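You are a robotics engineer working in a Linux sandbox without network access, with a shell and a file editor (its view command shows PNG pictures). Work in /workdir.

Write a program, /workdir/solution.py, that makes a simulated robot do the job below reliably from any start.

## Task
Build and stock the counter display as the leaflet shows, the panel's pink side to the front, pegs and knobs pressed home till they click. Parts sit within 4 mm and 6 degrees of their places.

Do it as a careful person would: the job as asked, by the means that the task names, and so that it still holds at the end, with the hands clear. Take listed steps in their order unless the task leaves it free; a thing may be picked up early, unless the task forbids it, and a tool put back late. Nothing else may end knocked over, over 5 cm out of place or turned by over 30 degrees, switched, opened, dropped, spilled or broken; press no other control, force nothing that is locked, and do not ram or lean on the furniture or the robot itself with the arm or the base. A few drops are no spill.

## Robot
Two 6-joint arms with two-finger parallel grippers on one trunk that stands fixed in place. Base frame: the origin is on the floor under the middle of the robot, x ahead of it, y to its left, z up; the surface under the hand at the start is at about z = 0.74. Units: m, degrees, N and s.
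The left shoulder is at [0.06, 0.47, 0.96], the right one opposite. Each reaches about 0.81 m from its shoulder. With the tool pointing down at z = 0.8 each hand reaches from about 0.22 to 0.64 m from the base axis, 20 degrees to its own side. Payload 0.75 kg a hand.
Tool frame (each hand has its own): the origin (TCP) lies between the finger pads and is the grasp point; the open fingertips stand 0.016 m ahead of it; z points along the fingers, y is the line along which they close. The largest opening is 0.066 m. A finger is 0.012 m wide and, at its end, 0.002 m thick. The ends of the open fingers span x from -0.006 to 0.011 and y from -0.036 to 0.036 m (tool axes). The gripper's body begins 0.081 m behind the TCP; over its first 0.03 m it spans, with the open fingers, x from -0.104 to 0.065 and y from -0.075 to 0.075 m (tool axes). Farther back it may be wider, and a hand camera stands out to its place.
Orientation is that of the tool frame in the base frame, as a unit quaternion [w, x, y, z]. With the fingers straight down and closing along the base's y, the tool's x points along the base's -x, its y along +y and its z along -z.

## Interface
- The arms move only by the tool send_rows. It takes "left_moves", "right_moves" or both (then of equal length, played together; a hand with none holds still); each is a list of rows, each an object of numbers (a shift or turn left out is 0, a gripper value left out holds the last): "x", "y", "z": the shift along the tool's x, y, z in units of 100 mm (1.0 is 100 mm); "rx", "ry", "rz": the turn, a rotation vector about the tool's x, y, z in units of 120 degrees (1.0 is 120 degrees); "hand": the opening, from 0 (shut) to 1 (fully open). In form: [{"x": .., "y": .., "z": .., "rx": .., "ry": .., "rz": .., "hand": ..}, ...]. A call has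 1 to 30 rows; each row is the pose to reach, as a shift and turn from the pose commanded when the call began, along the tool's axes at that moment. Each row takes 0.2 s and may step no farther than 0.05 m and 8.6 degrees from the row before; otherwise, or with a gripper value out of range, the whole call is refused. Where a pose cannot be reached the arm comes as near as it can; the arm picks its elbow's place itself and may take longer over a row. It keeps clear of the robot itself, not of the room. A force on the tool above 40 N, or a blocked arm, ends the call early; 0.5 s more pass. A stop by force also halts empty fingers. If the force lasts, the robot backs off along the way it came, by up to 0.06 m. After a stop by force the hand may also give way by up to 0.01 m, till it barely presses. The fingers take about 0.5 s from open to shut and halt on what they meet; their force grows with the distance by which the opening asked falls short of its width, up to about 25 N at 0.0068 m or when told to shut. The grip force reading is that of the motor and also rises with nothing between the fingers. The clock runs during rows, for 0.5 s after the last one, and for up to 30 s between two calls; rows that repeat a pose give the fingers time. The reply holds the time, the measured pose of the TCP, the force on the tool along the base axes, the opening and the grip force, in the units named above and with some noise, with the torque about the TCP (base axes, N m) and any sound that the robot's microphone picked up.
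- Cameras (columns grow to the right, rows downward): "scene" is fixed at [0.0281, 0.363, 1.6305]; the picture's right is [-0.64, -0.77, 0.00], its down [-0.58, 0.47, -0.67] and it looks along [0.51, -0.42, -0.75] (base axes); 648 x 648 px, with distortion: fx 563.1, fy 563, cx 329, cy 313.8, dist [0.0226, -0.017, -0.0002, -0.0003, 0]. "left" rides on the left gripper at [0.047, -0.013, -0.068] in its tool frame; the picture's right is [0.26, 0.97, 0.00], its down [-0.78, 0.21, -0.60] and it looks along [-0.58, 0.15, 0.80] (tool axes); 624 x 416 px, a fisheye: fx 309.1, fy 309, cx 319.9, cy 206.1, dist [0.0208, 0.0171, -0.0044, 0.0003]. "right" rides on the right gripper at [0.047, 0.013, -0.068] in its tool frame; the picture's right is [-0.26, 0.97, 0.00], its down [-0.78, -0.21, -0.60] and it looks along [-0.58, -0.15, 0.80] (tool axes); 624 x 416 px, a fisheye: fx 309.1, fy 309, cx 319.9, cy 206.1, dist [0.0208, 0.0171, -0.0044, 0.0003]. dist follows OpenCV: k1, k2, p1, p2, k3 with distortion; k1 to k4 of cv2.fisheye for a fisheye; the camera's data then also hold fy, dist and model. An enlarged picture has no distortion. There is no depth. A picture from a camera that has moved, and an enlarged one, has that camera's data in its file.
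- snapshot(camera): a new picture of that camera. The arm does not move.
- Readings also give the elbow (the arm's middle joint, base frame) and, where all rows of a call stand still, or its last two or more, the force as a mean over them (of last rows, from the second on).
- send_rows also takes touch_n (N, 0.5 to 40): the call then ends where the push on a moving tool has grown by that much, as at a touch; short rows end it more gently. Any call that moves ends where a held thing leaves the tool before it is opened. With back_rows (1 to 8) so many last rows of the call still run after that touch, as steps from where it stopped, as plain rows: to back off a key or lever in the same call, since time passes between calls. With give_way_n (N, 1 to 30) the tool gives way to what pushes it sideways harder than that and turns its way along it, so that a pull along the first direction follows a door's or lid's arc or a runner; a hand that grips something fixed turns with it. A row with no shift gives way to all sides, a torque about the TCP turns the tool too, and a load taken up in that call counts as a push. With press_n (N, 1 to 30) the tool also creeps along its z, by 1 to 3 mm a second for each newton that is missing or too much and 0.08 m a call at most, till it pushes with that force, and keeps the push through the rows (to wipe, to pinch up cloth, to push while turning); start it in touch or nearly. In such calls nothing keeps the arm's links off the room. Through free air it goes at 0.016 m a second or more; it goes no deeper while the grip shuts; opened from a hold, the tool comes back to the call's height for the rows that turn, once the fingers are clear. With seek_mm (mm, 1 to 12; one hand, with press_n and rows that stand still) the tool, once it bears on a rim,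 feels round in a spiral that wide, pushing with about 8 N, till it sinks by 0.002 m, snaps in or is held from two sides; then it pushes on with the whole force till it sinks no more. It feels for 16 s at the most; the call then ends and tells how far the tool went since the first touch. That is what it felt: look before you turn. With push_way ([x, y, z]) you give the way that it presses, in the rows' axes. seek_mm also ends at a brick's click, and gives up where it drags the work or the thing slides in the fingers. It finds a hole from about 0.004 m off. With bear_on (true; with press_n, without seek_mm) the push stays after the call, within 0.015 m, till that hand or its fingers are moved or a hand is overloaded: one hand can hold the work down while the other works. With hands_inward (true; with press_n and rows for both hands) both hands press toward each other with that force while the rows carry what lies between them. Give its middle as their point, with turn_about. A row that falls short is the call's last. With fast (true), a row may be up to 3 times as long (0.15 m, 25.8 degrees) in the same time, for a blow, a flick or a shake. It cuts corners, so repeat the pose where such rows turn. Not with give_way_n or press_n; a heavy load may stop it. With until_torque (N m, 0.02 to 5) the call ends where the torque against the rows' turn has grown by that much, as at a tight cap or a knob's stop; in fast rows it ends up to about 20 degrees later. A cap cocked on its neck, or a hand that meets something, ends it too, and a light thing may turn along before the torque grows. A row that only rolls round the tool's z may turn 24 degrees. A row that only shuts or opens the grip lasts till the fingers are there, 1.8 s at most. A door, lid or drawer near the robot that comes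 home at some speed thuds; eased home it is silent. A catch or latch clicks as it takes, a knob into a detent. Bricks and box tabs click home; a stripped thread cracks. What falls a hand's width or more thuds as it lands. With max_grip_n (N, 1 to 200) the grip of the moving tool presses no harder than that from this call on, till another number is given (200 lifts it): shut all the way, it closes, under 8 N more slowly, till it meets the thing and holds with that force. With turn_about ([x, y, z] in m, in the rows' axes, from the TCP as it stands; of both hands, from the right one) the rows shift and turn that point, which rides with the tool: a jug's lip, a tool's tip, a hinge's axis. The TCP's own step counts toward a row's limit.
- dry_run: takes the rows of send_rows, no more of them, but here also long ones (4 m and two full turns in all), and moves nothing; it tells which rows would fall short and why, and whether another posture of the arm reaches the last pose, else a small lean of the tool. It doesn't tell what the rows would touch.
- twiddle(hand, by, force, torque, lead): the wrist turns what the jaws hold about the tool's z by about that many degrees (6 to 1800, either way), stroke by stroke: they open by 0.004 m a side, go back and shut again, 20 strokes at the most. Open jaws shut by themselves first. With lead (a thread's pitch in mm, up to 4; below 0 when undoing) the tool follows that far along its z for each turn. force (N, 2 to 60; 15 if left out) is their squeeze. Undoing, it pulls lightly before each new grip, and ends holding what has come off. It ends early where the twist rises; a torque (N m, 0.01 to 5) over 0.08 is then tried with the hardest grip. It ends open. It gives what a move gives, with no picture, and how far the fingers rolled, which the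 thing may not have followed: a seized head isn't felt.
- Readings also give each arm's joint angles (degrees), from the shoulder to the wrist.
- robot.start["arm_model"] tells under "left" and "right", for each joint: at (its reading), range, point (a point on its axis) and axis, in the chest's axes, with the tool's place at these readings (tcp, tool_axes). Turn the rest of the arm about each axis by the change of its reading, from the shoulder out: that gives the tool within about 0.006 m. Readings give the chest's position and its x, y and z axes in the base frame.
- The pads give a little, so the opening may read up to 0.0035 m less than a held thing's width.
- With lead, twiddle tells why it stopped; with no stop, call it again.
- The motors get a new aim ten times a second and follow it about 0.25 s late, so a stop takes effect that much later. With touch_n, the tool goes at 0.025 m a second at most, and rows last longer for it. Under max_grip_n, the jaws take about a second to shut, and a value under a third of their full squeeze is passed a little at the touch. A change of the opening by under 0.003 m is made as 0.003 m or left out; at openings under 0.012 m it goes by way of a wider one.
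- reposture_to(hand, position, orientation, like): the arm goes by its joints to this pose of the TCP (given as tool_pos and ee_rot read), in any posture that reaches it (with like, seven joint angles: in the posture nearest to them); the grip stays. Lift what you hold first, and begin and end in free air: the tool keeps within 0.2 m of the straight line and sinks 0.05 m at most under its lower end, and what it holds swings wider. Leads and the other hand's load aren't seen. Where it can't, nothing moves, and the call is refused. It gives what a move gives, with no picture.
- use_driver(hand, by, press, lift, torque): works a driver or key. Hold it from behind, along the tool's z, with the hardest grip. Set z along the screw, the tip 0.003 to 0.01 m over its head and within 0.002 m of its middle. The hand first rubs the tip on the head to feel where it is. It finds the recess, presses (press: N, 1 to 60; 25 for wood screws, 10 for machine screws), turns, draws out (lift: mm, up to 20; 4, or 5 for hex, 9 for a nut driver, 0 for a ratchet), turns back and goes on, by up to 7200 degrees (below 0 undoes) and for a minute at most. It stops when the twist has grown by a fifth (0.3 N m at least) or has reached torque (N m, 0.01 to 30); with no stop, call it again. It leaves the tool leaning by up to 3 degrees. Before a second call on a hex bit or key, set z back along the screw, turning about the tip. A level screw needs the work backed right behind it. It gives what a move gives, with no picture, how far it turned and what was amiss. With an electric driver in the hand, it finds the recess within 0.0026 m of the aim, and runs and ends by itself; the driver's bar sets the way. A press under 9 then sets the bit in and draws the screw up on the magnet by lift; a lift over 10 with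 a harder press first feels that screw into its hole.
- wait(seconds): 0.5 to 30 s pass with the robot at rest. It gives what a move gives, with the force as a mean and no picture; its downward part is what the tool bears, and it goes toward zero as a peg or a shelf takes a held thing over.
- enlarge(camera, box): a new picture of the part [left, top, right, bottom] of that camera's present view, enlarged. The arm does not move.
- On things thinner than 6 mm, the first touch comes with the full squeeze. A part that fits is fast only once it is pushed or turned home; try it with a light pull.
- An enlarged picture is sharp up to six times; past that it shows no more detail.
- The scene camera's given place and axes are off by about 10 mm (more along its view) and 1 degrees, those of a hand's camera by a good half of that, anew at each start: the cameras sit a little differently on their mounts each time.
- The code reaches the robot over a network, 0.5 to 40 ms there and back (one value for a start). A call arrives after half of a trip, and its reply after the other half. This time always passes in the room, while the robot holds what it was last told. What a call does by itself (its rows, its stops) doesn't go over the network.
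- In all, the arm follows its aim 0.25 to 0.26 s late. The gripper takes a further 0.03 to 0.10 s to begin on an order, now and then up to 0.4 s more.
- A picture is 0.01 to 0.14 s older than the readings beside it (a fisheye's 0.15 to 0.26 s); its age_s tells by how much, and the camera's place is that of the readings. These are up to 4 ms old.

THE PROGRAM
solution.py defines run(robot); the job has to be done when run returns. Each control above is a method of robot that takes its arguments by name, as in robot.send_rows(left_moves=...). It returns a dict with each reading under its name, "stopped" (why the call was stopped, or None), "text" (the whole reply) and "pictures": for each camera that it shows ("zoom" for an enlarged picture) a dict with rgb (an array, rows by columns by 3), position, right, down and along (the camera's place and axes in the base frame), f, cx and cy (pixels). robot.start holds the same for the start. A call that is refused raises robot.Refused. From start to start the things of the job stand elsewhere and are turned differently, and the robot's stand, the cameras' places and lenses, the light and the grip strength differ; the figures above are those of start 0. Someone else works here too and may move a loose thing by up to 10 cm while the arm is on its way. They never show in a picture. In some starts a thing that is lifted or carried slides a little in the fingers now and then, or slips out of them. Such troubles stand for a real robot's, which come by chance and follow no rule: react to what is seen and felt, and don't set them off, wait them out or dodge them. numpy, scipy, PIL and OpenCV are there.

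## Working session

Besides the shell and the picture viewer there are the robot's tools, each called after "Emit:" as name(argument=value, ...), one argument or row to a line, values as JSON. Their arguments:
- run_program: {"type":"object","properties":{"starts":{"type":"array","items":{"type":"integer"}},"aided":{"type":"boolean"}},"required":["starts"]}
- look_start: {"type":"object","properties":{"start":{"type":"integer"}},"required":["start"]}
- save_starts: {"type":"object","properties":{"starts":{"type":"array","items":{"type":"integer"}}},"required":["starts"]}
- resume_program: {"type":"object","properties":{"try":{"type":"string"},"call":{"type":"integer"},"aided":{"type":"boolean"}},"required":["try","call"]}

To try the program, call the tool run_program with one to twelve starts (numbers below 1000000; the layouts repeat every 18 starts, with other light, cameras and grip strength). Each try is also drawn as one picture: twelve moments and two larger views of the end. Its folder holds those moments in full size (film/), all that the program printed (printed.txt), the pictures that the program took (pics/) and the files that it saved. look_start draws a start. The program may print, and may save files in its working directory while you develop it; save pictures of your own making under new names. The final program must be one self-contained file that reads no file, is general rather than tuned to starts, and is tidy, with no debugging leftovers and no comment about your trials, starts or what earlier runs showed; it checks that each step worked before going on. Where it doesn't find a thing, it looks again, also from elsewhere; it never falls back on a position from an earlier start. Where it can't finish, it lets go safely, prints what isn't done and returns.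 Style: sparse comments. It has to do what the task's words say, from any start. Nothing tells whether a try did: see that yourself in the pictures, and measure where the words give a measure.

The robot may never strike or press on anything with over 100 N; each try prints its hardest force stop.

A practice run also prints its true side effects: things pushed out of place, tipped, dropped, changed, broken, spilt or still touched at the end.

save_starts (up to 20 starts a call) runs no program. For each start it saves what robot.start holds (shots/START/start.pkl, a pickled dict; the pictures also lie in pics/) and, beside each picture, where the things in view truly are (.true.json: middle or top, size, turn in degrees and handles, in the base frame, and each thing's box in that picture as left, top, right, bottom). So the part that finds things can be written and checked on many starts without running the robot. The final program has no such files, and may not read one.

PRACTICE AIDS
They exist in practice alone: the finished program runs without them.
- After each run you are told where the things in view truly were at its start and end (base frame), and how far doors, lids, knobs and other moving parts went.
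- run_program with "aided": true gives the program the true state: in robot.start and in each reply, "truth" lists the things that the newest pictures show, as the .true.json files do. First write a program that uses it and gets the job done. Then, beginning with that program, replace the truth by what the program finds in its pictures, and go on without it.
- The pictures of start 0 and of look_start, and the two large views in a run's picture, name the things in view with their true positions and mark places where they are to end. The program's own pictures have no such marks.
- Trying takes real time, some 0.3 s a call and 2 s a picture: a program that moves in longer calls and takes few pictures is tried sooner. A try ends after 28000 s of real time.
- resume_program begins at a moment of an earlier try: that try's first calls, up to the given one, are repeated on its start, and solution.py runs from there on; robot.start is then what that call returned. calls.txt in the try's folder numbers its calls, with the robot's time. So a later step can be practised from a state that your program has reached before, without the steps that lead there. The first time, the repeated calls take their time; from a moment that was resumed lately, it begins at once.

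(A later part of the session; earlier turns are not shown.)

```bash
cd /workdir; cat src/09_handling.py src/10_base.py
```

```text
# ---------------------------------------------------------------- handling

TIP = np.array([0.0037, 0, 0.016])  # the middle between the fingertips, in the tool frame
STAND_OFF = 0.045


def pinches(points, closings, ways):
    """Tool poses with the fingertips at the points, closing along the given lines and pointing the given ways."""
    poses = frame(points, ways, closings)
    return np.concatenate([poses, poses @ turn(np.pi * Z)]) @ pose(-TIP)


def leaning(azimuths, tilts):
    return heading(azimuths) * np.sin(tilts)[:, None] - Z * np.cos(tilts)[:, None]


def backed(poses, distance):
    return poses @ pose(-distance * Z)


class Handler(Finder):
    """Takes parts up and sets them down."""

    def comfort(self, arm, stations):
        """Rates sets of tool poses by the arm's postures; -inf where it can't go through them."""
        q, slack = arm.solve(stations)
        smooth = abs(np.diff(q, axis=1)).max((1, 2), initial=0) < 1.2
        lowest = (stations[..., 2, :3] @ arm.palm[:, :3].T - arm.palm[:, 3]).min(-1) + stations[..., 2, 3]
        stretched = np.maximum(75 * DEG - q[..., 2].min(1), 0)
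        score = 2 * np.minimum(slack.min(1), 0.3) - 2 * stretched ** 2 - 10 * np.maximum(stretched - 42 * DEG, 0)
        return np.where((slack.min(1) > 0.02) & smooth & (lowest.min(1) > TABLE), score, -np.inf)

    def fitness(self, arm, stations, width, skip, bonus, most=150, alone=True):
        """Rates sets of tool poses by their comfort and room; -inf where any pose of a set is no good."""
        score = bonus + self.comfort(arm, stations)
        rated = np.full(len(score), -np.inf)
        order = np.argsort(-score)[:np.isfinite(score).sum()]
        for some in np.array_split(order, np.arange(most, len(order), most))[:8]:
            if len(some):
                q = arm.solve(stations[some])[0].reshape(-1, 6)
                room = self.clearance(arm, q, width, None, skip, alone).reshape(len(some), -1).min(1)
                rated[some] = np.where(room > 0.0015, score[some] - 0.004 / np.clip(room, 1e-4, 0.02), -np.inf)
            if np.isfinite(rated).sum() > most / 3:
                break
        return rated

    def pick_stations(self, body, grasps, lift):
        tools = body.pose @ grasps
        return np.stack([backed(tools, STAND_OFF), backed(tools, STAND_OFF / 2), tools, shifted(tools, lift)], -3)

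    def place_stations(self, tools, hover):
        return np.stack([shifted(tools, hover), tools, backed(tools, STAND_OFF / 2), backed(tools, STAND_OFF)], -3)

    def choose(self, body, grasps, bonus, opening, lift, targets=None, hover=None, held=None):
        """The arm and grasp (with its number) that suit both where a part is and one of the poses it may be given."""
        best, held = (-np.inf, None, None, None), grasps if held is None else held
        picks = self.pick_stations(body, grasps, lift)
        for arm in (arm for arm in self.arms if not arm.load):
            score, hand = bonus, arm.hand_beads(opening)[::3]
            for poses, beads, room in ((held, arm.palm, 0.005), (backed(grasps, STAND_OFF), hand, 0.012)):
                gaps = body.shape.distance(apply(poses, beads[:, :3])) - beads[:, 3]
                score = np.where(gaps.min(1) > room, score, -np.inf)
            if targets is not None:
                fair = np.flatnonzero(np.isfinite(score + self.comfort(arm, picks)))
                stations = self.place_stations(targets[:, None] @ held[fair], hover)
                swing = abs(arm.solve(stations[:, :, 0])[0] - arm.solve(picks[fair, -1])[0])[..., 3:].sum(-1)
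                rated = self.fitness(arm, stations.reshape(-1, *stations.shape[2:]), opening, [body],
                                     (score[fair] - 0.06 * swing).ravel(), 400)
                score[fair] = rated.reshape(swing.shape).max(0)
            score = self.fitness(arm, picks, opening, [body], score)
            best = max(best, (score.max(), arm, grasps[score.argmax()], score.argmax()), key=lambda choice: choice[0])
        if best[1] is None:
            raise NoHold(f"no way to hold the {body.name}")
        print("GRASP", body.name, best[1].side, fmt(apply(best[2], TIP) / MM), "z", fmt(best[2][:3, 2], 2), "x", fmt(best[2][:3, 0], 2), round(best[0], 2))
        return best[1:]

    def make_way(self, arm, goal):
        """Parks the other arm if it stands near where this one is going."""
        other = self.other(arm)
        mine = arm.beads(np.linspace(arm.joints, arm.solve(goal)[0], 4)[1:])[0].reshape(-1, 3)
        if cdist(mine, other.beads(other.joints)[0]).min() < 0.14:
            self.park(other)

    def sight(self, camera, body, point=(0, 0, 0), radius=None, others=(), least=0.5):
        """Looks at a point of a body. Returns whether the body is there."""
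        target = apply(body.pose, point)
        shot = self.shoot(camera, None if radius is None else target, radius)
        found = self.study(shot, body, least)
        for other in others:
            self.study(shot, other, least)
        return found is not None and found[0] >= least

    def approach(self, arm, body, grasp, opening, doubt, radius=None, tolerance=1 * MM):
        """Brings the open fingers round a part, having looked at it from close by."""
        arm.opening = opening
        self.make_way(arm, body.pose @ grasp)
        self.travel(arm, backed(body.pose @ grasp, STAND_OFF), hand=opening)
        body.loosen(doubt)
        if not self.sight(arm.camera, body, apply(grasp, TIP), radius):
            raise Lost(body)
        self.line(arm, backed(body.pose @ grasp, 0.022))
        self.settle(arm, backed(body.pose @ grasp, 0.022), TIP, 1.5 * tolerance, 1.5 * DEG, 3, arm.tool.pose[:3, 2])
        if not self.sight(arm.camera, body, apply(grasp, TIP), radius):
            raise Lost(body)
        self.line(arm, body.pose @ grasp, 0.008)
        self.settle(arm, body.pose @ grasp, TIP, tolerance, 1.0 * DEG, 5)
        print("  > at", body.name, twist(offset(body.pose @ grasp @ pose(TIP), arm.tool.pose @ pose(TIP))), fmt(arm.joints / DEG, 0))

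    def clasp(self, arm, body, grasp, thickness, more=0.003, play=2.0, gropes=()):
        """Shuts the fingers on a part, which then rides with the tool. Where they catch on something beside
        the part, they try again with each of the shifts in `gropes`."""
        for shift in (*gropes, None):
            self.send(arm, [arm.rest(arm.joints) + arm.give(arm.joints, -Z)], 0)
            if shift is None or arm.width < thickness + more:
                break
            print("  > grope", arm.width, shift)
            self.grip(arm, arm.opening)
            self.settle(arm, body.pose @ shifted(grasp, shift), TIP, 0.6 * MM, 1.0 * DEG, 5)
        if not thickness - 0.0042 < arm.width < thickness + more or arm.width < 0.0004:
            self.release(arm)
            raise Trouble(f"the fingers missed the {body.name}")
        body.attach(arm.tool)
        body.local = shifted(body.local, -apply(body.local @ grasp, TIP)[1] * Y)
        body.loosen(variances(np.array([0.5, 0.3, 0.5]) * play, play), arm.tool.pose @ pose(TIP))
        arm.load, arm.held_width = body, min(arm.width, thickness)

    def check_hold(self, arm):
        if arm.width < arm.held_width - 0.0035 or arm.width < 0.0003:
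            part, arm.load = arm.load, None
            part.attach(None)
            raise Lost(part)

    def release(self, arm, doubt=variances(1.0, 1.0), opening=None):
        """Opens the fingers and draws them straight back."""
        body, arm.load = arm.load, None
        if body:
            body.attach(None)
            body.loosen(doubt)
        self.grip(arm, opening or arm.opening)
        self.line(arm, backed(arm.tool.pose, STAND_OFF))

    def best_target(self, arm, targets, hover, bonus=0.0):
        """Of the poses that the load may be given, the one that suits the arm best."""
        stations = self.place_stations(targets @ inv(arm.load.local), hover)
        score = self.fitness(arm, stations, min(arm.opening, arm.width + 0.016), [arm.load], bonus)
        if np.isinf(score.max()):
            raise Trouble(f"no way to set the {arm.load.name} down")
        return targets[score.argmax()]

    def lift(self, arm, height):
        """Raises the load straight up, or leaves it where it is if it sticks."""
        start, name = arm.tool.pose, arm.load.name
        risen = self.line(arm, shifted(start, height * Z), 0.008)
        self.check_hold(arm)
        if not risen or (arm.tool.pose - start)[2, 3] < height - 0.014:
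            self.line(arm, start, 0.006)
            self.release(arm)
            raise Trouble(f"the {name} did not come up")

    def set_down(self, arm, target):
        """Lowers the load to a pose on a surface and lets go."""
        goal = target @ inv(arm.load.local)
        self.make_way(arm, goal)
        self.travel(arm, shifted(goal, 0.04 * Z))
        self.line(arm, shifted(goal, 0.004 * Z))
        self.line(arm, shifted(goal, -0.001 * Z), 0.003, -1.5 * Z)
        self.release(arm, level(1.5, 0, 0.3, 0.5) if arm.load in self.tubs else variances(2, 5))

# ---------------------------------------------------------------- bringing the base within reach

WORK = np.array([0.36, -0.01, -90 * DEG])  # where both arms reach all of the display
DRAG, DRAG_RADIUS = 13.0, 0.094  # the table's friction on the base, and its mean lever
LATTICE = np.array([0.015, 0.015, 7.5 * DEG])
TUB_OPENING, KNOB_OPENING = 0.056, 0.042


def round_grasps(centre, beyond, most):
    """Grasps across a round thing, leaned from its axis by up to `most` degrees, and a bonus for the upright ones.
    The fingertips reach `beyond` the point of its axis at the height `centre`."""
    azimuth, tilt = grid(np.arange(0, 180, 12) * DEG, np.arange(-most, most + 1, 10) * DEG).T
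    ways = leaning(azimuth, tilt)
    return pinches((centre * Z + beyond * ways) * MM, heading(azimuth + np.pi / 2), ways), np.tile(np.cos(tilt) - 1, 2)


def base_handles():
    """Pinches on the walls of the wells and sockets: a tool pose in the base's frame, the wall's thickness, a toll."""
    walls = [((u, WELL_V, -7.5), Y, 31, (-36, -20, 0, 20, 36), 0) for u in (-37.5, 37.5)]
    walls += [((u, -68.5, -7.5), X, 13, (-36, -20, 0, 20, 36), 0) for u in WELLS[::2]]
    walls += [((u, SOCKET_V, -4.5), Y, 15.3, (-18, 18), 4) for u in (-157.4, 157.4)]
    for point, along, width, tilts, toll in walls:
        for tilt in np.array(tilts) * DEG:
            for grasp in pinches((np.array([point]) - along * point[2] * np.sin(tilt) * (0.5 if toll else 1)) * MM,
                                 np.cross(along, Z), along * np.sin(tilt) - Z * np.cos(tilt)):
                yield grasp, width * MM, toll + 3 * (1 - np.cos(tilt))


def base_pose(state):
    return pose(state * [1, 1, 0] + (TABLE + BASE_HEIGHT * MM) * Z, spin(2, state[..., 2]))


def state_of(place):
    return np.r_[place[:2, 3], bearing(place[:3, 0])]


def drag_wrench(move, lever):
    """The force and the torque at a handle, `lever` away from the middle, for a move (x, y, yaw) of the base."""
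    scale = DRAG / norm(move * [1, 1, DRAG_RADIUS])[..., None]
    force = scale * move * [1, 1, 0]
    return force, scale * move * [0, 0, DRAG_RADIUS ** 2] - np.cross(lever * [1, 1, 0], force)


@contextlib.contextmanager
def hidden(bodies):
    """Leaves the bodies out of what is known of the room for a while."""
    for body in bodies:
        body.known = False
    try:
        yield
    finally:
        for body in bodies:
            body.known = True


class Dragger(Handler):
    """Clears the way, and slides and turns the base to where it can be built on."""

    def base_state(self):
        return state_of(self.base.pose)

    def mounted(self):
        return [body for body in self.things if body.rides_on(self.base)]

    def base_lattice(self):
        """The cells, states and room of the free places for the base; the first is where it stands."""
        cells = grid(np.arange(-26, 12), np.arange(-16, 17), np.arange(48))
        cells = cells[np.argsort(cells.any(1), kind="stable")]
        states = self.base_state() + cells * LATTICE
        inside = (abs(states[:, :2] - (0.5, -0.05)) < (0.2, 0.16)).all(1) | (abs(cells[:, :2]) < 2).all(1)
        cells, states = cells[inside], states[inside]
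        rim = np.array([(u, v, -30) for u, v in grid(np.linspace(-165, 165, 23), np.linspace(-75, 75, 11))
                        if abs(u) == 165 or abs(v) == 75]) * MM
        flat = grid(MAP_X, MAP_Y, [TABLE + 0.004])[:, None]
        chart = self.gaps(flat, 0.0, [self.base, *self.tubs, *self.knobs, *self.mounted()], floor=-1).reshape(len(MAP_X), -1)
        room = []
        for some in np.array_split(states, 40):
            at = ((apply(base_pose(some), rim)[..., :2] - (MAP_X[0], MAP_Y[0])) / CELL).astype(np.float32)
            room += list(cv2.remap(chart.astype(np.float32), at[..., 1], at[..., 0], cv2.INTER_LINEAR).min(1))
        free = np.array(room) > min(0.012, room[0] - 0.002)
        return cells[free], states[free], np.array(room)[free]

    def base_way(self, pinch_torque):
        """The cheapest chain of strokes (arm, grasp, wall, states) that brings the base to its place."""
        cells, states, room = self.base_lattice()
        moves = np.array([m for m in grid(*[(-1, 0, 1)] * 3) if m.any()])
        lengths = norm(moves * [1, 1, 0.8]).astype(np.float32)
        index = np.full((60, 60, 48), len(cells))
        index[tuple(cells.T)] = np.arange(len(cells))
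        after = np.array([index[tuple(((cells + m) % index.shape).T)] for m in moves])
        options, tolls, torques = [], [], []
        others = [body for body in self.things + self.fixtures if body not in self.mounted()]
        for arm, (grasp, wall, toll) in itertools.product(self.arms, base_handles()):
            hand = arm.hand_beads(wall + 0.013)
            near = apply(self.base.pose @ np.array([grasp, backed(grasp, STAND_OFF)]), hand[:, :3])
            if arm.load or self.gaps(near, hand[:, 3], others, floor=-1).min() < 0.008:
                continue
            tools = base_pose(states) @ grasp
            fits = (arm.solve(tools)[1] > 0.1) & (apply(tools, arm.palm[-8:, :3])[..., 0].min(1) > PLATFORM_X + 0.01)
            fits[fits] = arm.solve(backed(tools[fits], STAND_OFF))[1] > 0.04
            if fits.any():
                lever = spin(2, states[0, 2] + np.arange(48) * LATTICE[2]) @ grasp[:3, 3]
                torque = abs(drag_wrench(moves[:, None] * LATTICE, lever)[1][..., 2])
                options.append((arm, grasp, wall))
                torques.append(np.where(torque < pinch_torque, 2 * torque, np.inf))
                tolls.append(np.where(fits, 1 + 0.02 / np.clip(room, 0.003, 0.05) + toll, np.inf))
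        if not options:
            return None
        tolls, torques = np.array(tolls, np.float32), np.array(torques, np.float32)
        away = norm(np.column_stack([states[:, :2] - WORK[:2], wrap(states[:, 2] - WORK[2])]) / LATTICE)
        barred = np.column_stack([np.where(np.isinf(tolls), tolls, 0), np.full(len(options), np.inf, np.float32)])
        left = barred + np.r_[np.where(away < 1.8, 8 * away, np.inf), 0].astype(np.float32)
        for _ in range(150):
            before = left.copy()
            for m, length in enumerate(lengths):
                onward = length * (tolls + torques[:, m, cells[:, 2]]) + left[:, after[m]]
                np.minimum(left[:, :-1], onward, out=left[:, :-1])
            np.minimum(left, left.min(0) + barred + 18, out=left)
            if (before == left).all():
                break
        strokes, node = [], 0
        while np.isfinite(left[:, node].min()):
            k = left[:, node].argmin()
            way = [states[node]]
            while True:
                onward = lengths * (tolls[k, node] + torques[k, :, cells[node, 2]]) + left[k, after[:, node]]
                if onward.min() > left[k, node] + 1e-3:
                    break
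                way.append(way[-1] + moves[onward.argmin()] * LATTICE)
                node = after[onward.argmin(), node]
            if away[node] < 1.8 and left[:, node].min() > 8 * away[node] - 1e-3:
                goal = np.r_[WORK[:2], way[-1][2] + wrap(WORK[2] - way[-1][2])]
                return strokes + [(*options[k], np.array(way[:max(1, len(way) - 1)] + [goal]))]
            strokes.append((*options[k], np.array(way)))

    def pick_round(self, body, arm, grasp):
        tub = body in self.tubs
        self.approach(arm, body, grasp, TUB_OPENING if tub else KNOB_OPENING, level(3, 0) if tub else variances(2, 0), 0.04)
        self.clasp(arm, body, grasp, 0.041 if tub else 0.0275)
        self.lift(arm, 0.045)

    def free_places(self, body, swept=lambda places: 1.0):
        """Some places on the table near a loose part that are free, and out of the way."""
        places = grid(np.arange(0.26, 0.47, 0.02), np.arange(-0.54, 0.39, 0.02), [TABLE + 0.004])
        places = places[(self.gaps(places[:, None], 0.0, [body], most=0.07, floor=-1) > 0.06) & (swept(places) > 0.07)]
        before_pegs = np.array([apply(peg.pose, -0.13 * Z) for peg in self.pegs])
        places = places[np.argsort(norm(places - body.position) + 0.3 * (cdist(places, before_pegs).min(1) < 0.07))[:60:5]]
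        return places - 0.004 * Z

    def set_aside(self, body, swept):
        """Moves a loose part to a free place away from the base's way."""
        tub = body in self.tubs
        targets = np.array([pose(place + (TUB_HEIGHT if tub else 12.5) * MM * Z, spin(2, yaw) @ body.pose[:3, :3])
                            for place in self.free_places(body, swept) for yaw in np.arange(-60, 61, 30) * DEG])
        grasps, bonus = round_grasps(-18, 0, 50) if tub else round_grasps(-4, 0, 50)
        grasps = inv(body.pose) @ pose(body.position) @ grasps
        arm, grasp, _ = self.choose(body, grasps, 1.6 * bonus, TUB_OPENING if tub else KNOB_OPENING, 0.045 * Z, targets, 0.04 * Z)
        self.pick_round(body, arm, grasp)
        self.set_down(arm, self.best_target(arm, targets, 0.04 * Z, -2 * norm(targets[:, :3, 3] - body.position)))

    def choose_with_room(self, part, grasps, bonus, opening, lift, *rest):
        """Chooses a grasp, and first moves loose parts aside if they leave none."""
        with contextlib.suppress(NoHold):
            return self.choose(part, grasps, bonus, opening, lift, *rest)
        loose = [body for body in self.tubs + self.knobs if body.known and not body.parent and body is not part]
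        with hidden(loose):
            arm, grasp, _ = self.choose(part, grasps, bonus, opening, lift, *rest)
        centres, radii = arm.beads(arm.solve(self.pick_stations(part, grasp, lift))[0], opening)

        def swept(points):
            return np.min([cdist(points + 0.02 * Z, station) - radii for station in centres], (0, 2))

        for body in loose:
            if swept(body.position[None] - 0.03 * Z)[0] < 0.035:
                self.set_aside(body, swept)
        return self.choose(part, grasps, bonus, opening, lift, *rest)

    def stroke(self, arm, grasp, wall, states):
        """Pinches a wall of the base and leads the base through the states, as long as it follows."""
        self.approach(arm, self.base, grasp, wall + 0.013, level(2, 1))
        self.clasp(arm, self.base, grasp, wall + 0.002)
        self.base.attach(None)
        arm.load, aimed = None, states[0]
        states[1:-1] = (states[:-2] + 2 * states[1:-1] + states[2:]) / 4
        for leg in np.array_split(states[1:], int(np.ceil((len(states) - 1) / 3))) + [states[-1:]] * 2:
            now = self.base_state()
            now[2] = aimed[2] + wrap(now[2] - aimed[2])
            slid = state_of(inv(base_pose(now)) @ arm.tool.pose @ inv(grasp))
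            if abs(slid[2]) > 14 * DEG or arm.width < 0.6 * wall or norm((now - states[-1]) / LATTICE) < 0.4:
                break
            held, way = standing(*slid[:2], 0, slid[2]) @ grasp, np.vstack([now, leg])
            way = np.array([np.interp(np.arange(0, len(leg) + 0.1, 0.5), range(len(way)), column) for column in way.T]).T
            places, aimed = base_pose(way[1:]), leg[-1]
            wrench = np.hstack(drag_wrench(np.diff(way, axis=0), (places @ held - places)[:, :3, 3])) - [0, 0, 1.5, 0, 0, 0]
            went = self.follow(arm, arm.solve(places @ held)[0], wrench)
            place = base_pose(state_of(arm.tool.pose @ inv(held)))
            self.base.put(place, level(2.5, 7, 0.3, 0.5), about=pose(apply(place @ grasp, TIP)))
            seen = self.sight(arm.camera, self.base)
            print("LEG", went, seen, np.round((self.base_state() - aimed)[:2] / MM), round(wrap(self.base_state() - aimed)[2] / DEG, 1), np.round(slid / [MM, MM, DEG], 1), arm.width, arm.force)
            if not (went and seen):
                break
        self.relax(arm)
        self.release(arm)
        self.base.loosen(level(2, 2))
        if not self.sight(arm.camera, self.base):
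            raise Lost(self.base)

    def base_placed(self, leniency=1):
        miss = self.base_state() - WORK
        return norm(miss[:2]) < 0.013 * leniency and abs(wrap(miss[2])) < 4 * DEG * leniency

    def bring_base(self):
        for _ in range(14):
            if self.base_placed():
                return
            strokes = self.base_way(0.4) or self.base_way(0.9)
            if not strokes:
                break
            places = base_pose(np.vstack([stroke[-1] for stroke in strokes]))

            def swept(points):
                return self.base.shape.distance(apply(inv(places), points)).min(0)

            for body in self.tubs + self.knobs:
                if not body.parent and swept(body.position[None] - 0.01 * Z)[0] < 0.045:
                    self.set_aside(body, swept)
            self.stroke(*strokes[0])
        raise Trouble("the base is not within reach")
```

```bash
cd /workdir; cat src/11_mating.py
```

```text
# ---------------------------------------------------------------- putting one part into another

class Fit:
    """How a part goes home, in mm: its pose there and the way in, both in the first host's frame; the travel
    from the first touch to home, and how much of it shows that the part has entered; the part's leading points."""

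    def __init__(self, part, hosts, seat, way, depth, bite, *points, rolls=(0,), spare=0.0, sway=0.0,
                 capture=0.004):
        self.part, self.hosts, self.way = part, hosts, way
        self.seat = pose(seat[:3, 3] * MM, seat[:3, :3])
        self.depth, self.bite, self.points = depth * MM, bite * MM, np.array(points) * MM
        self.rolls = pose(rotation=spin(2, np.array(rolls) * DEG))  # the turns about its own axis that make no odds
        self.spare = spare  # how far short of home it may be let go, to slide the rest by itself
        self.sway = sway  # how far the first host may rock back when it is touched
        self.capture = capture  # how far aside the part may be and still go in

    def frame(self):
        return self.hosts[0].pose

    @property
    def forward(self):
        return self.frame()[:3, :3] @ self.way

    @property
    def home(self):
        return self.frame() @ self.seat

    def place(self, gap):
        """The part's pose in the room, `gap` short of the first touch."""
        return shifted(self.home, -(self.depth + gap) * self.forward)

    def tool(self, gap):
        return self.place(gap) @ inv(self.part.local)

    def span(self, gap):
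        """The poses at which the part may be let go, and the shift from there to `gap` short of the first touch."""
        return self.place(self.spare - self.depth) @ self.rolls, (self.spare - self.depth - gap) * self.forward

    def mouths(self):
        return apply(self.place(0), self.points)

    def gaps(self):
        return (self.mouths() - apply(self.part.pose, self.points)) @ self.forward

    def aside(self):
        return apply(self.part.pose, self.points) - self.mouths() + np.outer(self.gaps(), self.forward)

    def short(self):
        """How far the part still is from home."""
        return self.gaps().max() + self.depth


class Grooves(Fit):
    """A fit between two posts, in the axes of the base, from the middle between the posts' tops."""

    def frame(self):
        first, second, base = (host.pose for host in self.hosts)
        along = second[:3, 3] - first[:3, 3]
        return frame((first + second)[:3, 3] / 2, base[:3, 2], np.cross(base[:3, 2], along))


class Fitter(Dragger):
    """Guides a held part home under the eyes of both hands."""

    def holder(self, part):
        return next((arm for arm in self.arms if arm.load is part), None)

    def fetch(self, fit, grasps, bonus, opening, thickness, lift, gap, doubt, radius=None, gropes=()):
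        """Takes a part up in a way that suits its place, unless it is in a hand already."""
        part, arm = fit.part, self.holder(fit.part)
        if not arm:
            arm, grasp, _ = self.choose_with_room(part, grasps, bonus, opening, lift * Z, *fit.span(gap))
            self.approach(arm, part, grasp, opening, doubt, radius)
            self.clasp(arm, part, grasp, thickness, gropes=gropes)
            self.lift(arm, lift)
        return arm

    def shake(self, arm, shift, twist):
        """Allows for the load having moved in the fingers."""
        self.check_hold(arm)
        arm.load.loosen(variances(np.array([1, 0.3, 1]) * shift, np.array([0.6, 1, 0.4]) * twist), arm.tool.pose @ pose(TIP))

    def spot(self, shot, body, doubts, about=None):
        """Fits a body to a shot, with more doubt each time that it isn't there. False if the shot belies it."""
        before = self.belief.save()
        for doubt in doubts:
            body.loosen(doubt, about)
            found = self.study(shot, body, 0.55)
            if found is None or found[0] >= 0.55:
                return True
            self.belief.restore(before)
        return False

    def find_in_hand(self, arm, shots):
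        """Measures how the load sits in the fingers, in which it may have slid or swung."""
        part, tool, before = arm.load, arm.tool.pose, self.belief.save()
        down = -Z + tool[2, 1] * tool[:3, 1]
        best = (0.0, before)
        for slid, shift, twist in [(0, 1.5, 2), (0, 4, 10)] + [(slid, 5, 6) for slid in np.arange(0.01, 0.06, 0.01)]:
            part.local = inv(tool) @ shifted(part.pose, slid * down)
            if part.shape.distance(apply(inv(part.local), TIP[None] - 0.008 * Z))[0] < 0.012:
                self.shake(arm, shift, twist)
                good, share = self.review(part, shots, 0.45)
                if share > 0.5 and good * share > 1.04 * best[0]:
                    best = (good * share, self.belief.save())
            self.belief.restore(before)
        self.belief.restore(best[1])
        return best[0] > 0

    def regard(self, arm, fit):
        """Finds the hosts and the load again in whole pictures. Returns whether the load was seen."""
        shot = self.shoot(self.other(arm).camera)
        if not self.spot(shot, self.base, (level(3, 1), level(20, 6))):
            raise Lost(self.base)
        for host in fit.hosts:
            host is self.base or self.study(shot, host)
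        seen = self.find_in_hand(arm, [shot, self.shoot(arm.camera)])
        self.report(fit, "regarded")
        return seen

    def present(self, arm, fit, gap, rate, near=0.12, far=0.22, bonus=0.0):
        """Holds the load before its place, and brings the other hand's camera to where it sees both."""
        other = self.other(arm)
        fit.seat[:3, :3] = (inv(fit.frame()) @ self.best_target(arm, *fit.span(gap), bonus))[:3, :3]
        self.make_way(arm, fit.tool(gap))
        self.travel(arm, fit.tool(gap))
        self.check_hold(arm)
        arm.way_out = fit.tool(gap)
        end = fit.tool(fit.spare - fit.depth)
        ahead = arm.solve(np.array([fit.tool(0), end, backed(end, STAND_OFF)]))[0]
        points = np.vstack([fit.mouths(), apply(fit.part.pose, fit.points)])
        for _ in range(2):
            self.travel(other, self.vantage(other, points, rate, near, far, ahead=ahead))
            if self.regard(arm, fit):
                return
            rate = functools.partial(lambda old, ways: old(ways) + RNG.normal(size=len(ways)), rate)
        raise Trouble(f"the {fit.part.name} is not to be seen in the hand")

    def compare(self, arm, fit, radius=0.03, both=False):
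        """Measures the load against its hosts in enlarged pictures of its leading points."""
        cameras = [self.other(arm).camera] + [arm.camera] * both
        fit.hosts[0].loosen(variances(0, fit.sway * np.array([250, 25, 80])), self.base.pose @ pose(SOCKET_V * MM * Y))
        for camera, point in itertools.product(cameras, fit.points):
            gap = np.clip(fit.gaps().mean(), 0, 0.04)
            shot = self.shoot(camera, apply(fit.place(gap / 2), point), radius + gap / 2)
            seen = [self.study(shot, body, 0.45) for body in (*fit.hosts, fit.part)]
            if camera is cameras[0] and any(found and found[0] < 0.3 for found in seen):
                if not self.regard(arm, fit):
                    raise Trouble(f"the {fit.part.name} is not to be seen in the hand")
                break
        self.report(fit, "seen")

    def report(self, fit, words):
        print("  >", words, fit.part.name, "aside", fmt(fit.aside() / MM), "gaps", fmt(fit.gaps() / MM), "sd", fmt(np.sqrt(np.diag(fit.part.doubt(fit.hosts[0], fit.points[0]))) / MM, 2), "tilt", fmt(offset(fit.place(0), fit.part.pose)[3:] / DEG))

    def enter(self, arm, fit, tolerance, both):
        """Leads the load into the mouth of its place, and tries again where it lands on the rim."""
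        for attempt in range(10):
            if fit.gaps().min() < 0.008:
                self.line(arm, shifted(arm.tool.pose, (fit.gaps().min() - 0.012) * fit.forward), 0.008)
            elif fit.gaps().min() > 0.016:
                self.line(arm, fit.tool(0.013), 0.008)
            self.ease(arm, fit.tool(0.006 + fit.sway * (attempt > 0)))
            self.shake(arm, 0.2, 0.3)
            self.compare(arm, fit, both=both)
            if norm(fit.aside()).max() > 0.008 or fit.gaps().min() < 0.001:
                continue
            for gap in (0.0035, 0.002, 0.003, 0.002):
                self.ease(arm, fit.tool(gap))
                self.report(fit, "eased")
                if norm(fit.aside()).max() < tolerance:
                    break
            self.ease(arm, fit.tool(-min(fit.bite + 0.003 + fit.sway, fit.depth)), 0.0015, learn=0)
            self.report(fit, "pecked")
            self.shake(arm, 0.7, 0.7)
            self.compare(arm, fit)
            if fit.gaps().max() < -fit.bite and norm(fit.aside()).max() < fit.capture:
                return
        raise Trouble(f"the {fit.part.name} does not go in")

    def drive(self, arm, fit, forces, close=1.0 * MM):
        """Slides an entered load home, and pushes harder each time that it stays short."""
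        while fit.short() > fit.spare + 0.03:
            before = fit.short()
            self.line(arm, fit.tool(max(before - 0.045, fit.spare + 0.02) - fit.depth), 0.006)
            self.shake(arm, 0.7, 0.7)
            self.compare(arm, fit, 0.06)
            if fit.short() > before - 0.005:
                break
        spares = np.arange(0, fit.spare + 1e-6, 0.002)
        joints = arm.solve(np.array([fit.tool(spare - fit.depth) for spare in spares]))[0]
        spare = spares[np.argmax(np.r_[self.clearance(arm, joints[:-1], 0.02, alone=True) > 0.005, True])] if fit.spare else 0
        for force in forces:
            self.ease(arm, fit.tool(spare - fit.depth - 0.001), 0.003, force * fit.forward, 0)
            self.report(fit, "pushed")
            self.shake(arm, 0.7, 0.7)
            self.compare(arm, fit, 0.05)
            if fit.short() < spare + close:
                return
        raise Trouble(f"the {fit.part.name} does not go home")

    def lean(self, arm, anchor, force):
        """Pushes with a force from where the joints were anchored."""
        return self.send(arm, [arm.rest(anchor) + arm.give(anchor, force)])

    def clicked(self):
        return any(sound in self.heard for sound in ("snap", "click"))

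    def press(self, arm, fit, most, brace=None):
        """Pushes an entered load harder and harder till it clicks; another hand may hold against it."""
        self.heard, start, gone, given = "", arm.tool.pose, 0.0, 0.0
        anchor, push, hold = brace and brace.joints, 2.0, 2.0
        while push <= most and gone < fit.depth + 0.012 and abs(given) < 0.008:
            self.ease(arm, shifted(start, (gone + 0.0015) * fit.forward), 0.003, push * fit.forward, 0)
            gone = (arm.tool.pose - start)[:3, 3] @ fit.forward
            if brace:
                given = (brace.tool.pose - brace.tool_at(anchor))[:3, 3] @ fit.forward
            print("  > press", push, hold, fmt((arm.tool.pose - start)[:3, 3] / MM), brace and fmt((brace.tool.pose - brace.tool_at(anchor))[:3, 3] / MM), fmt(arm.force, 0), brace and fmt(brace.force, 0))
            if self.clicked():
                break
            push += 2.5 if given < 0.002 else 0.5
            if brace:
                hold += 2.5 if given > -0.002 else 0.5
                self.lean(brace, anchor, -hold * fit.forward)
        reached = arm.joints
        for share in np.linspace(1, 0, int(push / 5) + 2)[1:]:
            self.lean(arm, reached, share * push * fit.forward)
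            if brace:
                self.lean(brace, anchor, -share * hold * fit.forward)
        return self.clicked()

    def seated(self, fit, doubt, arms, leeway=2.5 * MM):
        """Whether one of the hands' cameras sees a part at its place; if so, it is noted there."""
        carrier = self.base if self.base in fit.hosts else fit.hosts[0]
        for arm in arms:
            fit.part.put(fit.home, doubt, carrier)
            fit.part.loosen(variances(2 * Z, 0), pose(fit.part.position, alignment(Z, fit.forward)))
            shot = self.shoot(arm.camera, fit.part.position, max(0.045, 1.3 * fit.part.shape.radius()))
            seen = [self.study(shot, body) for body in (*fit.hosts, fit.part)][-1]
            print("  > left", fit.part.name, seen, twist(offset(fit.home, fit.part.pose)))
            if seen and seen[0] > 0.55 and seen[1] > 25 and abs(fit.short()) < leeway:
                fit.part.put(fit.home, doubt, carrier)
                return True
        return False

    def leave(self, arm, fit, doubt, opening=None, eyes=None):
        """Lets go of a part at its place, and checks that it stays there."""
        arm.way_out = None
        self.relax(arm)
        self.release(arm, opening=opening)
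        if not self.seated(fit, doubt, eyes or [self.other(arm), arm]):
            raise Lost(fit.part)
```

```bash
cd /workdir; cat src/12_build.py
```

```text
# ---------------------------------------------------------------- building the display

SLOT_DEPTH, SLOT_SWING = 0.014, 0.8 * DEG / MM
TRIES = 6


def post_grasps():
    """Grasps from either side of a post, and a bonus for low ones across the plain faces."""
    height, tilt = grid(np.arange(-150, -9, 20), np.arange(-70, 71, 10) * DEG).T
    grasps, bonus = [], []
    for closing, along, lead, toll in ((Y, X, 3, 0), (X, Y, 7, 0.3)):
        ways = np.outer(np.sin(tilt), along) - np.outer(np.cos(tilt), Z)
        points = 3.85 * X + np.outer(height, Z) + np.outer(lead * np.sign(tilt), along)
        grasps.append(pinches(points * MM, closing, ways))
        bonus.append(np.tile(-4 * MM * height - toll, 2))
    return np.concatenate(grasps), np.concatenate(bonus)


def sheet_grasps(places, depth):
    """Pinches on a sheet's top edge. Where the sheet is too far away, the fingers lean across it and it swings
    in line with them as it leaves its rack. Gives the grasps before and after that, and their bonus."""
    u, tilt, swing = grid(places, np.arange(-44, 45, 4) * DEG, np.arange(0, 46, 1.5) * DEG).T
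    ways = np.outer(np.sin(tilt), X) - np.outer(np.cos(tilt), Z)
    tips = (np.outer(u, X) - depth * Z) * MM
    held = pinches(tips, Y, ways)
    wedge = 5 * np.cos(swing) + (depth / np.cos(tilt) + 5 * abs(np.tan(tilt))) * np.sin(swing)
    closings = np.outer(np.cos(swing), Y) - np.sin(swing)[:, None] * ways
    taken = pinches(tips + (wedge[:, None] / 2 * closings - 2.5 * Y) * MM, closings,
                    np.cos(swing)[:, None] * ways + np.outer(np.sin(swing), Y))
    return taken, held, np.tile(-15 * swing - tilt ** 2 - 0.02 * abs(u), 2)


def peg_grasps(lean):
    """Fingers across the middle of the rod, where they fit between the rails of its rack."""
    tilt, roll = grid(np.arange(-10, 31, 5) * DEG, np.arange(-16, 17, 8) * DEG).T
    ways = np.outer(np.sin(tilt), Z) - np.outer(np.cos(tilt), Y)
    grasps = pinches((np.outer(3.0 * np.tan(tilt), Z) - (0, 3.0, 23.4)) * MM, X, ways)
    return pose(rotation=spin(2, np.tile(roll, 2))) @ grasps, np.tile(-3 * (tilt - lean) ** 2 - 4 * roll ** 2, 2)


def brace_poses(u):
    """Shut fingertips against the panel's back near a hole, and a bonus for those nearest to it."""
    aside, lean, back, roll = grid((-48, -36, -24, -14, 0, 14, 24), np.arange(30, 81, 10) * DEG,
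                                   np.arange(12, 50, 6) * DEG, np.arange(0, 360, 22.5) * DEG).T
    ways = np.cos(back)[:, None] * (np.outer(np.sin(lean), X) - np.outer(np.cos(lean), Z)) - np.outer(np.sin(back), Y)
    tips = np.outer(u + aside, X) + 2.5 * Y - np.outer(HOLE_DROP + 13 * (aside == 0), Z)
    poses = frame(tips * MM, ways, Y) @ pose(rotation=spin(2, roll)) @ pose(-TIP)
    fingers = np.vstack([FINGER, FINGER * [1, -1, 1, 1]])
    pierced = panel_shape().box((u - 5, u + 5), (0, 5.5), (-HOLE_DROP - 5, 5 - HOLE_DROP))
    sunk = fingers[:, 3] - pierced.distance(apply(poses, fingers[:, :3]))
    at_tip = sunk[:, fingers[:, 2] > 0.01].max(1)
    fair = sunk.max(1) < at_tip + 0.0003
    return shifted(poses, np.outer(at_tip, Y))[fair], -0.012 * abs(aside[fair])


def card_grasps():
    """Pinches on a card's faces, beside its hole."""
    side, tilt = grid((-1, 1), np.arange(-10, 56, 5) * DEG).T
    ways = -np.outer(side * np.sin(tilt), X) - np.outer(np.cos(tilt), Z)
    return pinches((np.outer(side, 16 * X) + 3 * Z) * MM, Y, ways), np.tile(-tilt ** 2, 2)


def from_height(height, toward=np.zeros(3)):
    """Rates the directions to a camera by their rise, and by how they agree with another one."""
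    return lambda ways: ways @ toward - 6 * (ways[:, 2] - height) ** 2


class Builder(Fitter):
    """The steps of the leaflet."""

    def take_stock(self):
        self.survey()
        for parts in (self.posts, self.pegs, self.knobs):
            parts.sort(key=lambda part: -part.position[1])

    def stand_post(self, k):
        post, side = self.posts[k], (-1, 1)[k]
        seat = pose((side * (SOCKET_U + TENON_X), SOCKET_V, POST_HEIGHT), spin(2, np.pi * (side > 0)))
        fit = Fit(post, [self.base], seat, -Z, TENON_LENGTH, 3.5, (TENON_X, 0, -POST_HEIGHT - TENON_LENGTH))
        arm = self.fetch(fit, *post_grasps(), 0.038, 0.023, 0.07, 0.054, level(2, 4, 0.5, 0.5))
        self.present(arm, fit, 0.05, from_height(0.5))
        self.enter(arm, fit, 0.8 * MM, True)
        self.drive(arm, fit, (1, 4, 8))
        self.leave(arm, fit, variances(0.2, 0.15))

    def draw_out(self, arm, foot, most):
        """Pulls a sheet up and along its slot. As the slot lets it lean further, the wrist draws its top back, so
        that it is nearly in line with the fingers when it comes free. The outstretched elbow stays as it is."""
        start, name = arm.tool.pose, arm.load.name
        swings = pose(TIP) @ pose(rotation=spin(0, np.arange(-30, 30, 0.1) * DEG)) @ pose(-TIP)
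        along = -0.9 * (start[:3, 2] @ foot[:3, 0]) * foot[:3, 0]
        upright, height, lean = start, 0.0, 0.0
        for _ in range(30):
            rise = (apply(arm.tool.pose, TIP) - apply(upright, TIP))[2]
            if rise > 2.3 * SLOT_DEPTH:
                return
            height = min(height + (0.002 if rise < 1.3 * SLOT_DEPTH else 0.006), rise + 0.028)
            lean = np.clip(SLOT_SWING * (rise - 0.004), lean, most)
            upright = foot @ turn(lean * X) @ inv(foot) @ start
            q = arm.solve(shifted(upright @ swings, rise * Z + (rise + 0.002) * along))[0]
            q = q[abs(q[:, 2] - arm.joints[2]).argmin()]
            way = np.sign(q - arm.joints) * (abs(q - arm.joints) > HARDLY)
            q[2], way[1:3] = arm.joints[2], (-1, -0.55)
            pull = 1.0 + 450 * (height - rise)
            self.send(arm, [arm.rest(q) + way * arm.play(q) + arm.give(q, pull * Z)])
            print("  > pull", round(pull, 1), round(lean / DEG, 1), fmt((apply(arm.tool.pose, TIP) - apply(start, TIP)) / MM), arm.width, fmt(arm.force, 0), self.peek(name))
            self.check_hold(arm)
        self.line(arm, start, 0.006)
        self.release(arm)
        raise Trouble(f"the {name} did not come up")

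    def peek(self, name):
        return ""

    def take_sheet(self, sheet, height, fit):
        """Tips a sheet towards the robot if it leans away, pinches it and draws it out of its rack."""
        taken, held, bonus = sheet_grasps((-20, -10, 0, 10, 20), 11.5)
        top, opening = pose(height * MM * Z), 0.05
        rest, most = (3 * DEG, 11 * DEG) if sheet is self.panel else (1 * DEG, 0)
        for _ in range(3):
            foot = standing(*apply(sheet.pose, -top[:3, 3]), bearing(sheet.pose[:3, 0]))
            lean = min(offset(foot, sheet.pose)[3] + 0.008 / top[2, 3], rest)
            near, goal = (foot @ turn(angle * X) @ top for angle in (lean, rest))
            arm, grasp, k = self.choose_with_room(sheet, inv(sheet.pose) @ near @ taken, bonus, opening,
                                                  0.03 * Z - 0.2 * top[2, 3] * foot[:3, 1], *fit.span(0.04), held)
            self.approach(arm, sheet, grasp, opening, level(2, 0.5, 0.3, 0.5), None, 1.3 * MM)
            self.clasp(arm, sheet, grasp, 0.005, 0.025)
            if norm((goal - near)[:3, 3]) < 0.004:
                break
            self.line(arm, shifted(arm.tool.pose, (goal - near)[:3, 3]), 0.006)
            self.release(arm)
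            sheet.put(goal, variances(np.array([2, 1, 1]), np.array([3, 0.2, 0.5])), about=foot)
            if not self.sight(arm.camera, sheet):
                raise Lost(sheet)
        else:
            raise Trouble(f"the {sheet.name} leans away")
        self.draw_out(arm, foot, most)
        self.lift(arm, 0.025)
        sheet.local = inv(held[k])
        self.shake(arm, 2, 3)
        self.report(fit, "taken")
        return arm

    def slide_sheet(self, sheet, bottom, height):
        seat = pose((0, 0, bottom + height - POST_HEIGHT))
        fit = Grooves(sheet, [*self.posts, self.base], seat, -Z, POST_HEIGHT - bottom, 4.5,
                      (-136, 0, -height), (136, 0, -height), spare=0.012)
        arm = self.holder(sheet) or self.take_sheet(sheet, height, fit)
        fit.spare *= 2.5
        self.present(arm, fit, 0.026, from_height(0.35, -self.base.pose[:3, 1]), 0.2, 0.3)
        self.enter(arm, fit, 1.0 * MM, False)
        self.drive(arm, fit, (1, 3, 6), 2 * MM)
        self.leave(arm, fit, variances(0.4, 0.2), 0.02)

    def right_panel(self):
        """Notes that the panel, left alone, stands upright again."""
        foot = self.base.pose @ pose(SOCKET_V * MM * Y)
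        self.panel.put(foot @ pose(PANEL_HEIGHT * MM * Z), variances(np.array([1, 0.4, 0.2]), np.array([0.5, 0.1, 0.2])),
                       self.base, foot)

    def best_brace(self, arm, poses, bonus):
        """Of the poses behind the panel, the one that suits an arm best, and its score."""
        tools = self.panel.pose @ poses
        hover = shifted(backed(tools, STAND_OFF), 0.008 * self.panel.pose[:3, 1])
        palms = self.panel.shape.distance(apply(poses, arm.palm[:, :3])) - arm.palm[:, 3]
        score = self.fitness(arm, np.stack([hover, tools], 1), 0, [self.panel, self.other(arm).load],
                             np.where(palms.min(1) > 0.012, bonus, -np.inf), 300, False)
        return poses[score.argmax()], score.max()

    def brace(self, arm, poses, bonus):
        """Sets the shut fingertips against the back of the panel."""
        grasp, score = self.best_brace(arm, poses, bonus)
        if np.isinf(score):
            raise Trouble("no way to hold against the peg")
        print("GRASP brace", fmt(apply(grasp, TIP) / MM), fmt(grasp[:3, 2], 2), round(score, 2))
        self.travel(arm, backed(self.panel.pose @ shifted(grasp, 0.008 * Y), STAND_OFF), hand=0)
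        for distance in (STAND_OFF, 0.018):
            self.line(arm, backed(self.panel.pose @ shifted(grasp, 0.008 * Y), distance))
            self.sight(arm.camera, self.panel)
        self.line(arm, self.panel.pose @ shifted(grasp, 0.006 * Y), 0.008)
        self.ease(arm, self.panel.pose @ shifted(grasp, 0.003 * Y))
        self.ease(arm, self.panel.pose @ grasp, 0.002, -2 * self.panel.pose[:3, 1], 0)
        print("  > braced", twist(offset(self.panel.pose @ grasp @ pose(TIP), arm.tool.pose @ pose(TIP))), fmt(arm.joints / DEG, 0))

    def plant_peg(self, k):
        peg, u = self.pegs[k], HOLES[k]
        fit = Fit(peg, [self.panel], frame((u, -2.5, -HOLE_DROP), Y, Z), Y, STUB, -2.5, (0, 0, STUB),
                  rolls=range(-60, 61, 15), sway=0.004, capture=0.0012)
        grasps = peg_grasps((22 if u == HOLES[-1] else 10) * DEG)
        arm = self.fetch(fit, *grasps, 0.024, 0.010, 0.03, 0.02, variances(np.array([1.5, 0.7, 2.5]), np.array([0.7, 2, 0])), 0.04,
                         np.outer((1.2, -1.2, 2.4, -2.4), MM * Z))
        other, braces, now, scores = self.other(arm), brace_poses(u), arm.joints, []
        for arm.joints in arm.solve(fit.span(0)[0] @ inv(peg.local))[0]:
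            scores.append(self.best_brace(other, *braces)[1])
        arm.joints = now
        self.present(arm, fit, 0.02, from_height(0.25, self.base.pose[:3, :3] @ (-2, -2, 0)), bonus=np.array(scores))
        self.enter(arm, fit, 0.6 * MM, True)
        self.brace(other, *braces)
        clicked = self.press(arm, fit, 24, other)
        self.line(other, backed(shifted(other.tool.pose, 0.008 * fit.forward), STAND_OFF))
        self.right_panel()
        if not clicked:
            raise Trouble("the peg does not click")
        self.leave(arm, fit, variances(0.2, 0.5), eyes=[arm, other])

    def hang_card(self, k):
        card, peg, u = self.cards[k], self.pegs[k], HOLES[k]
        seat = pose((u, -2.5 - CARD_OUT, -HOLE_DROP))
        fit = Fit(card, [self.panel, peg], seat, Y, 53 - CARD_OUT, 9, (0, 0, 0))
        arm = self.fetch(fit, *card_grasps(), 0.017, 0.002, 0.035, 0.02, level(1.5, 2, 2, 0.5), 0.05)
        self.present(arm, fit, 0.02, from_height(0.25, self.base.pose[:3, :3] @ (-1.5, -2.5, 0)))
        self.enter(arm, fit, 0.9 * MM, False)
        fit.seat[2, 3] -= 2.5 * MM
        for _ in range(5):
            self.ease(arm, fit.tool(-fit.depth))
            self.shake(arm, 0.4, 0.7)
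            self.compare(arm, fit, 0.05)
            if abs(fit.short()) < 1.2 * MM:
                break
        self.leave(arm, fit, variances(1, 3), 0.012)

    def turn_knob(self, knob):
        """Lays a knob on its side at a free place or, failing that, stands it there."""
        grasps, bonus = round_grasps(-1.5, 4, 160)
        unrolled = pose(rotation=spin(2, np.pi / 2 - bearing(grasps[:, :3, 1]))) @ grasps
        for tilts, height in (((-93, 93), 13.7), ((0,), KNOB_FLAT)):
            targets = np.array([pose(place + height * MM * Z, spin(2, yaw) @ spin(1, tilt * DEG)) for place in self.free_places(knob)[:6]
                                for yaw in np.arange(0, 360, 30) * DEG for tilt in tilts])
            with contextlib.suppress(NoHold):
                steep = -(knob.pose @ grasps)[:, 2, 2]
                arm, grasp, k = self.choose_with_room(knob, grasps, 0.5 * bonus + steep, KNOB_OPENING, 0.045 * Z, targets, 0.04 * Z, unrolled)
                self.pick_round(knob, arm, grasp)
                return self.set_down(arm, self.best_target(arm, targets @ unrolled[k] @ inv(grasp), 0.04 * Z))
        raise Trouble("no way to turn the knob")

    def cap_post(self, k):
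        knob, post = self.knobs[k], self.posts[k]
        fit = Fit(knob, [post], pose(KNOB_FLAT * Z), -Z, DOWEL, 1.5, (0, 0, -KNOB_FLAT), rolls=range(0, 360, 20),
                  sway=0.001, capture=0.002)
        grasps, bonus = round_grasps(-1.5, 4, 100)
        for _ in range(4):
            if not self.holder(knob):
                self.orient(knob)
            try:
                steep = -(knob.pose @ grasps)[:, 2, 2]
                arm = self.fetch(fit, grasps, 0.5 * bonus + steep, KNOB_OPENING, 0.0275, 0.045, 0.03, variances(1.5, 0), 0.04)
                break
            except NoHold:
                self.turn_knob(knob)
        else:
            raise Trouble("the knob can't be brought the right way up")
        self.present(arm, fit, 0.02, from_height(0.1), 0.12, 0.24)
        self.enter(arm, fit, 0.8 * MM, True)
        if not self.press(arm, fit, 24):
            raise Trouble("the knob does not click")
        self.leave(arm, fit, variances(0.2, 0.5))

    def place_tub(self, k):
        tub, u = self.tubs[k], WELLS[k]
        fit = Fit(tub, [self.base], pose((u, WELL_V, TUB_HEIGHT - WELL_DEPTH)), -Z, WELL_DEPTH, 4, (0, 0, -TUB_HEIGHT),
                  rolls=range(0, 360, 20))
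        grasps, bonus = round_grasps(-18, 0, 50)
        arm = self.fetch(fit, grasps, 1.6 * bonus, TUB_OPENING, 0.041, 0.045, 0.03, level(3, 0), 0.04)
        self.present(arm, fit, 0.02, from_height(0.5, -self.base.pose[:3, 1]), 0.14, 0.28)
        self.enter(arm, fit, 0.9 * MM, False)
        self.drive(arm, fit, (1, 3), 1.5 * MM)
        self.leave(arm, fit, variances(0.7, 0.5))

    def steps(self):
        return [("finding the parts", self.take_stock), ("placing the base", self.bring_base),
                ("right post", self.stand_post, 1), ("left post", self.stand_post, 0),
                ("panel", self.slide_sheet, self.panel, 0, PANEL_HEIGHT),
                *((f"peg {k + 1}", self.plant_peg, k) for k in range(4)),
                *((card.name, self.hang_card, k) for k, card in enumerate(self.cards)),
                ("header", self.slide_sheet, self.header, PANEL_HEIGHT, HEADER_HEIGHT),
                ("left knob", self.cap_post, 0), ("right knob", self.cap_post, 1),
                *((tub.name, self.place_tub, k) for k, tub in enumerate(self.tubs)),
                ("drawing back", self.withdraw)]

    def withdraw(self):
        for arm in self.arms:
            self.park(arm)

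    def recover(self, trouble):
        for arm in self.arms:
            if arm.load:
                self.check_hold(arm)
            if arm.load and arm.way_out is not None:
                self.line(arm, arm.way_out, 0.006)
            arm.way_out = None
        if isinstance(trouble, Lost):
            self.search(trouble.body)
        elif not self.base_placed(1.3):
            for arm in self.arms:
                self.park(arm)
            self.bring_base()

    def persist(self, step, *parts):
        """Does a step, and sets things right and tries again where it goes wrong."""
        trouble = None
        for _ in range(TRIES):
            try:
                if trouble:
                    self.recover(trouble)
                return step(*parts)
            except Trouble as new:
                trouble = new
                print(trouble)
        raise trouble
```

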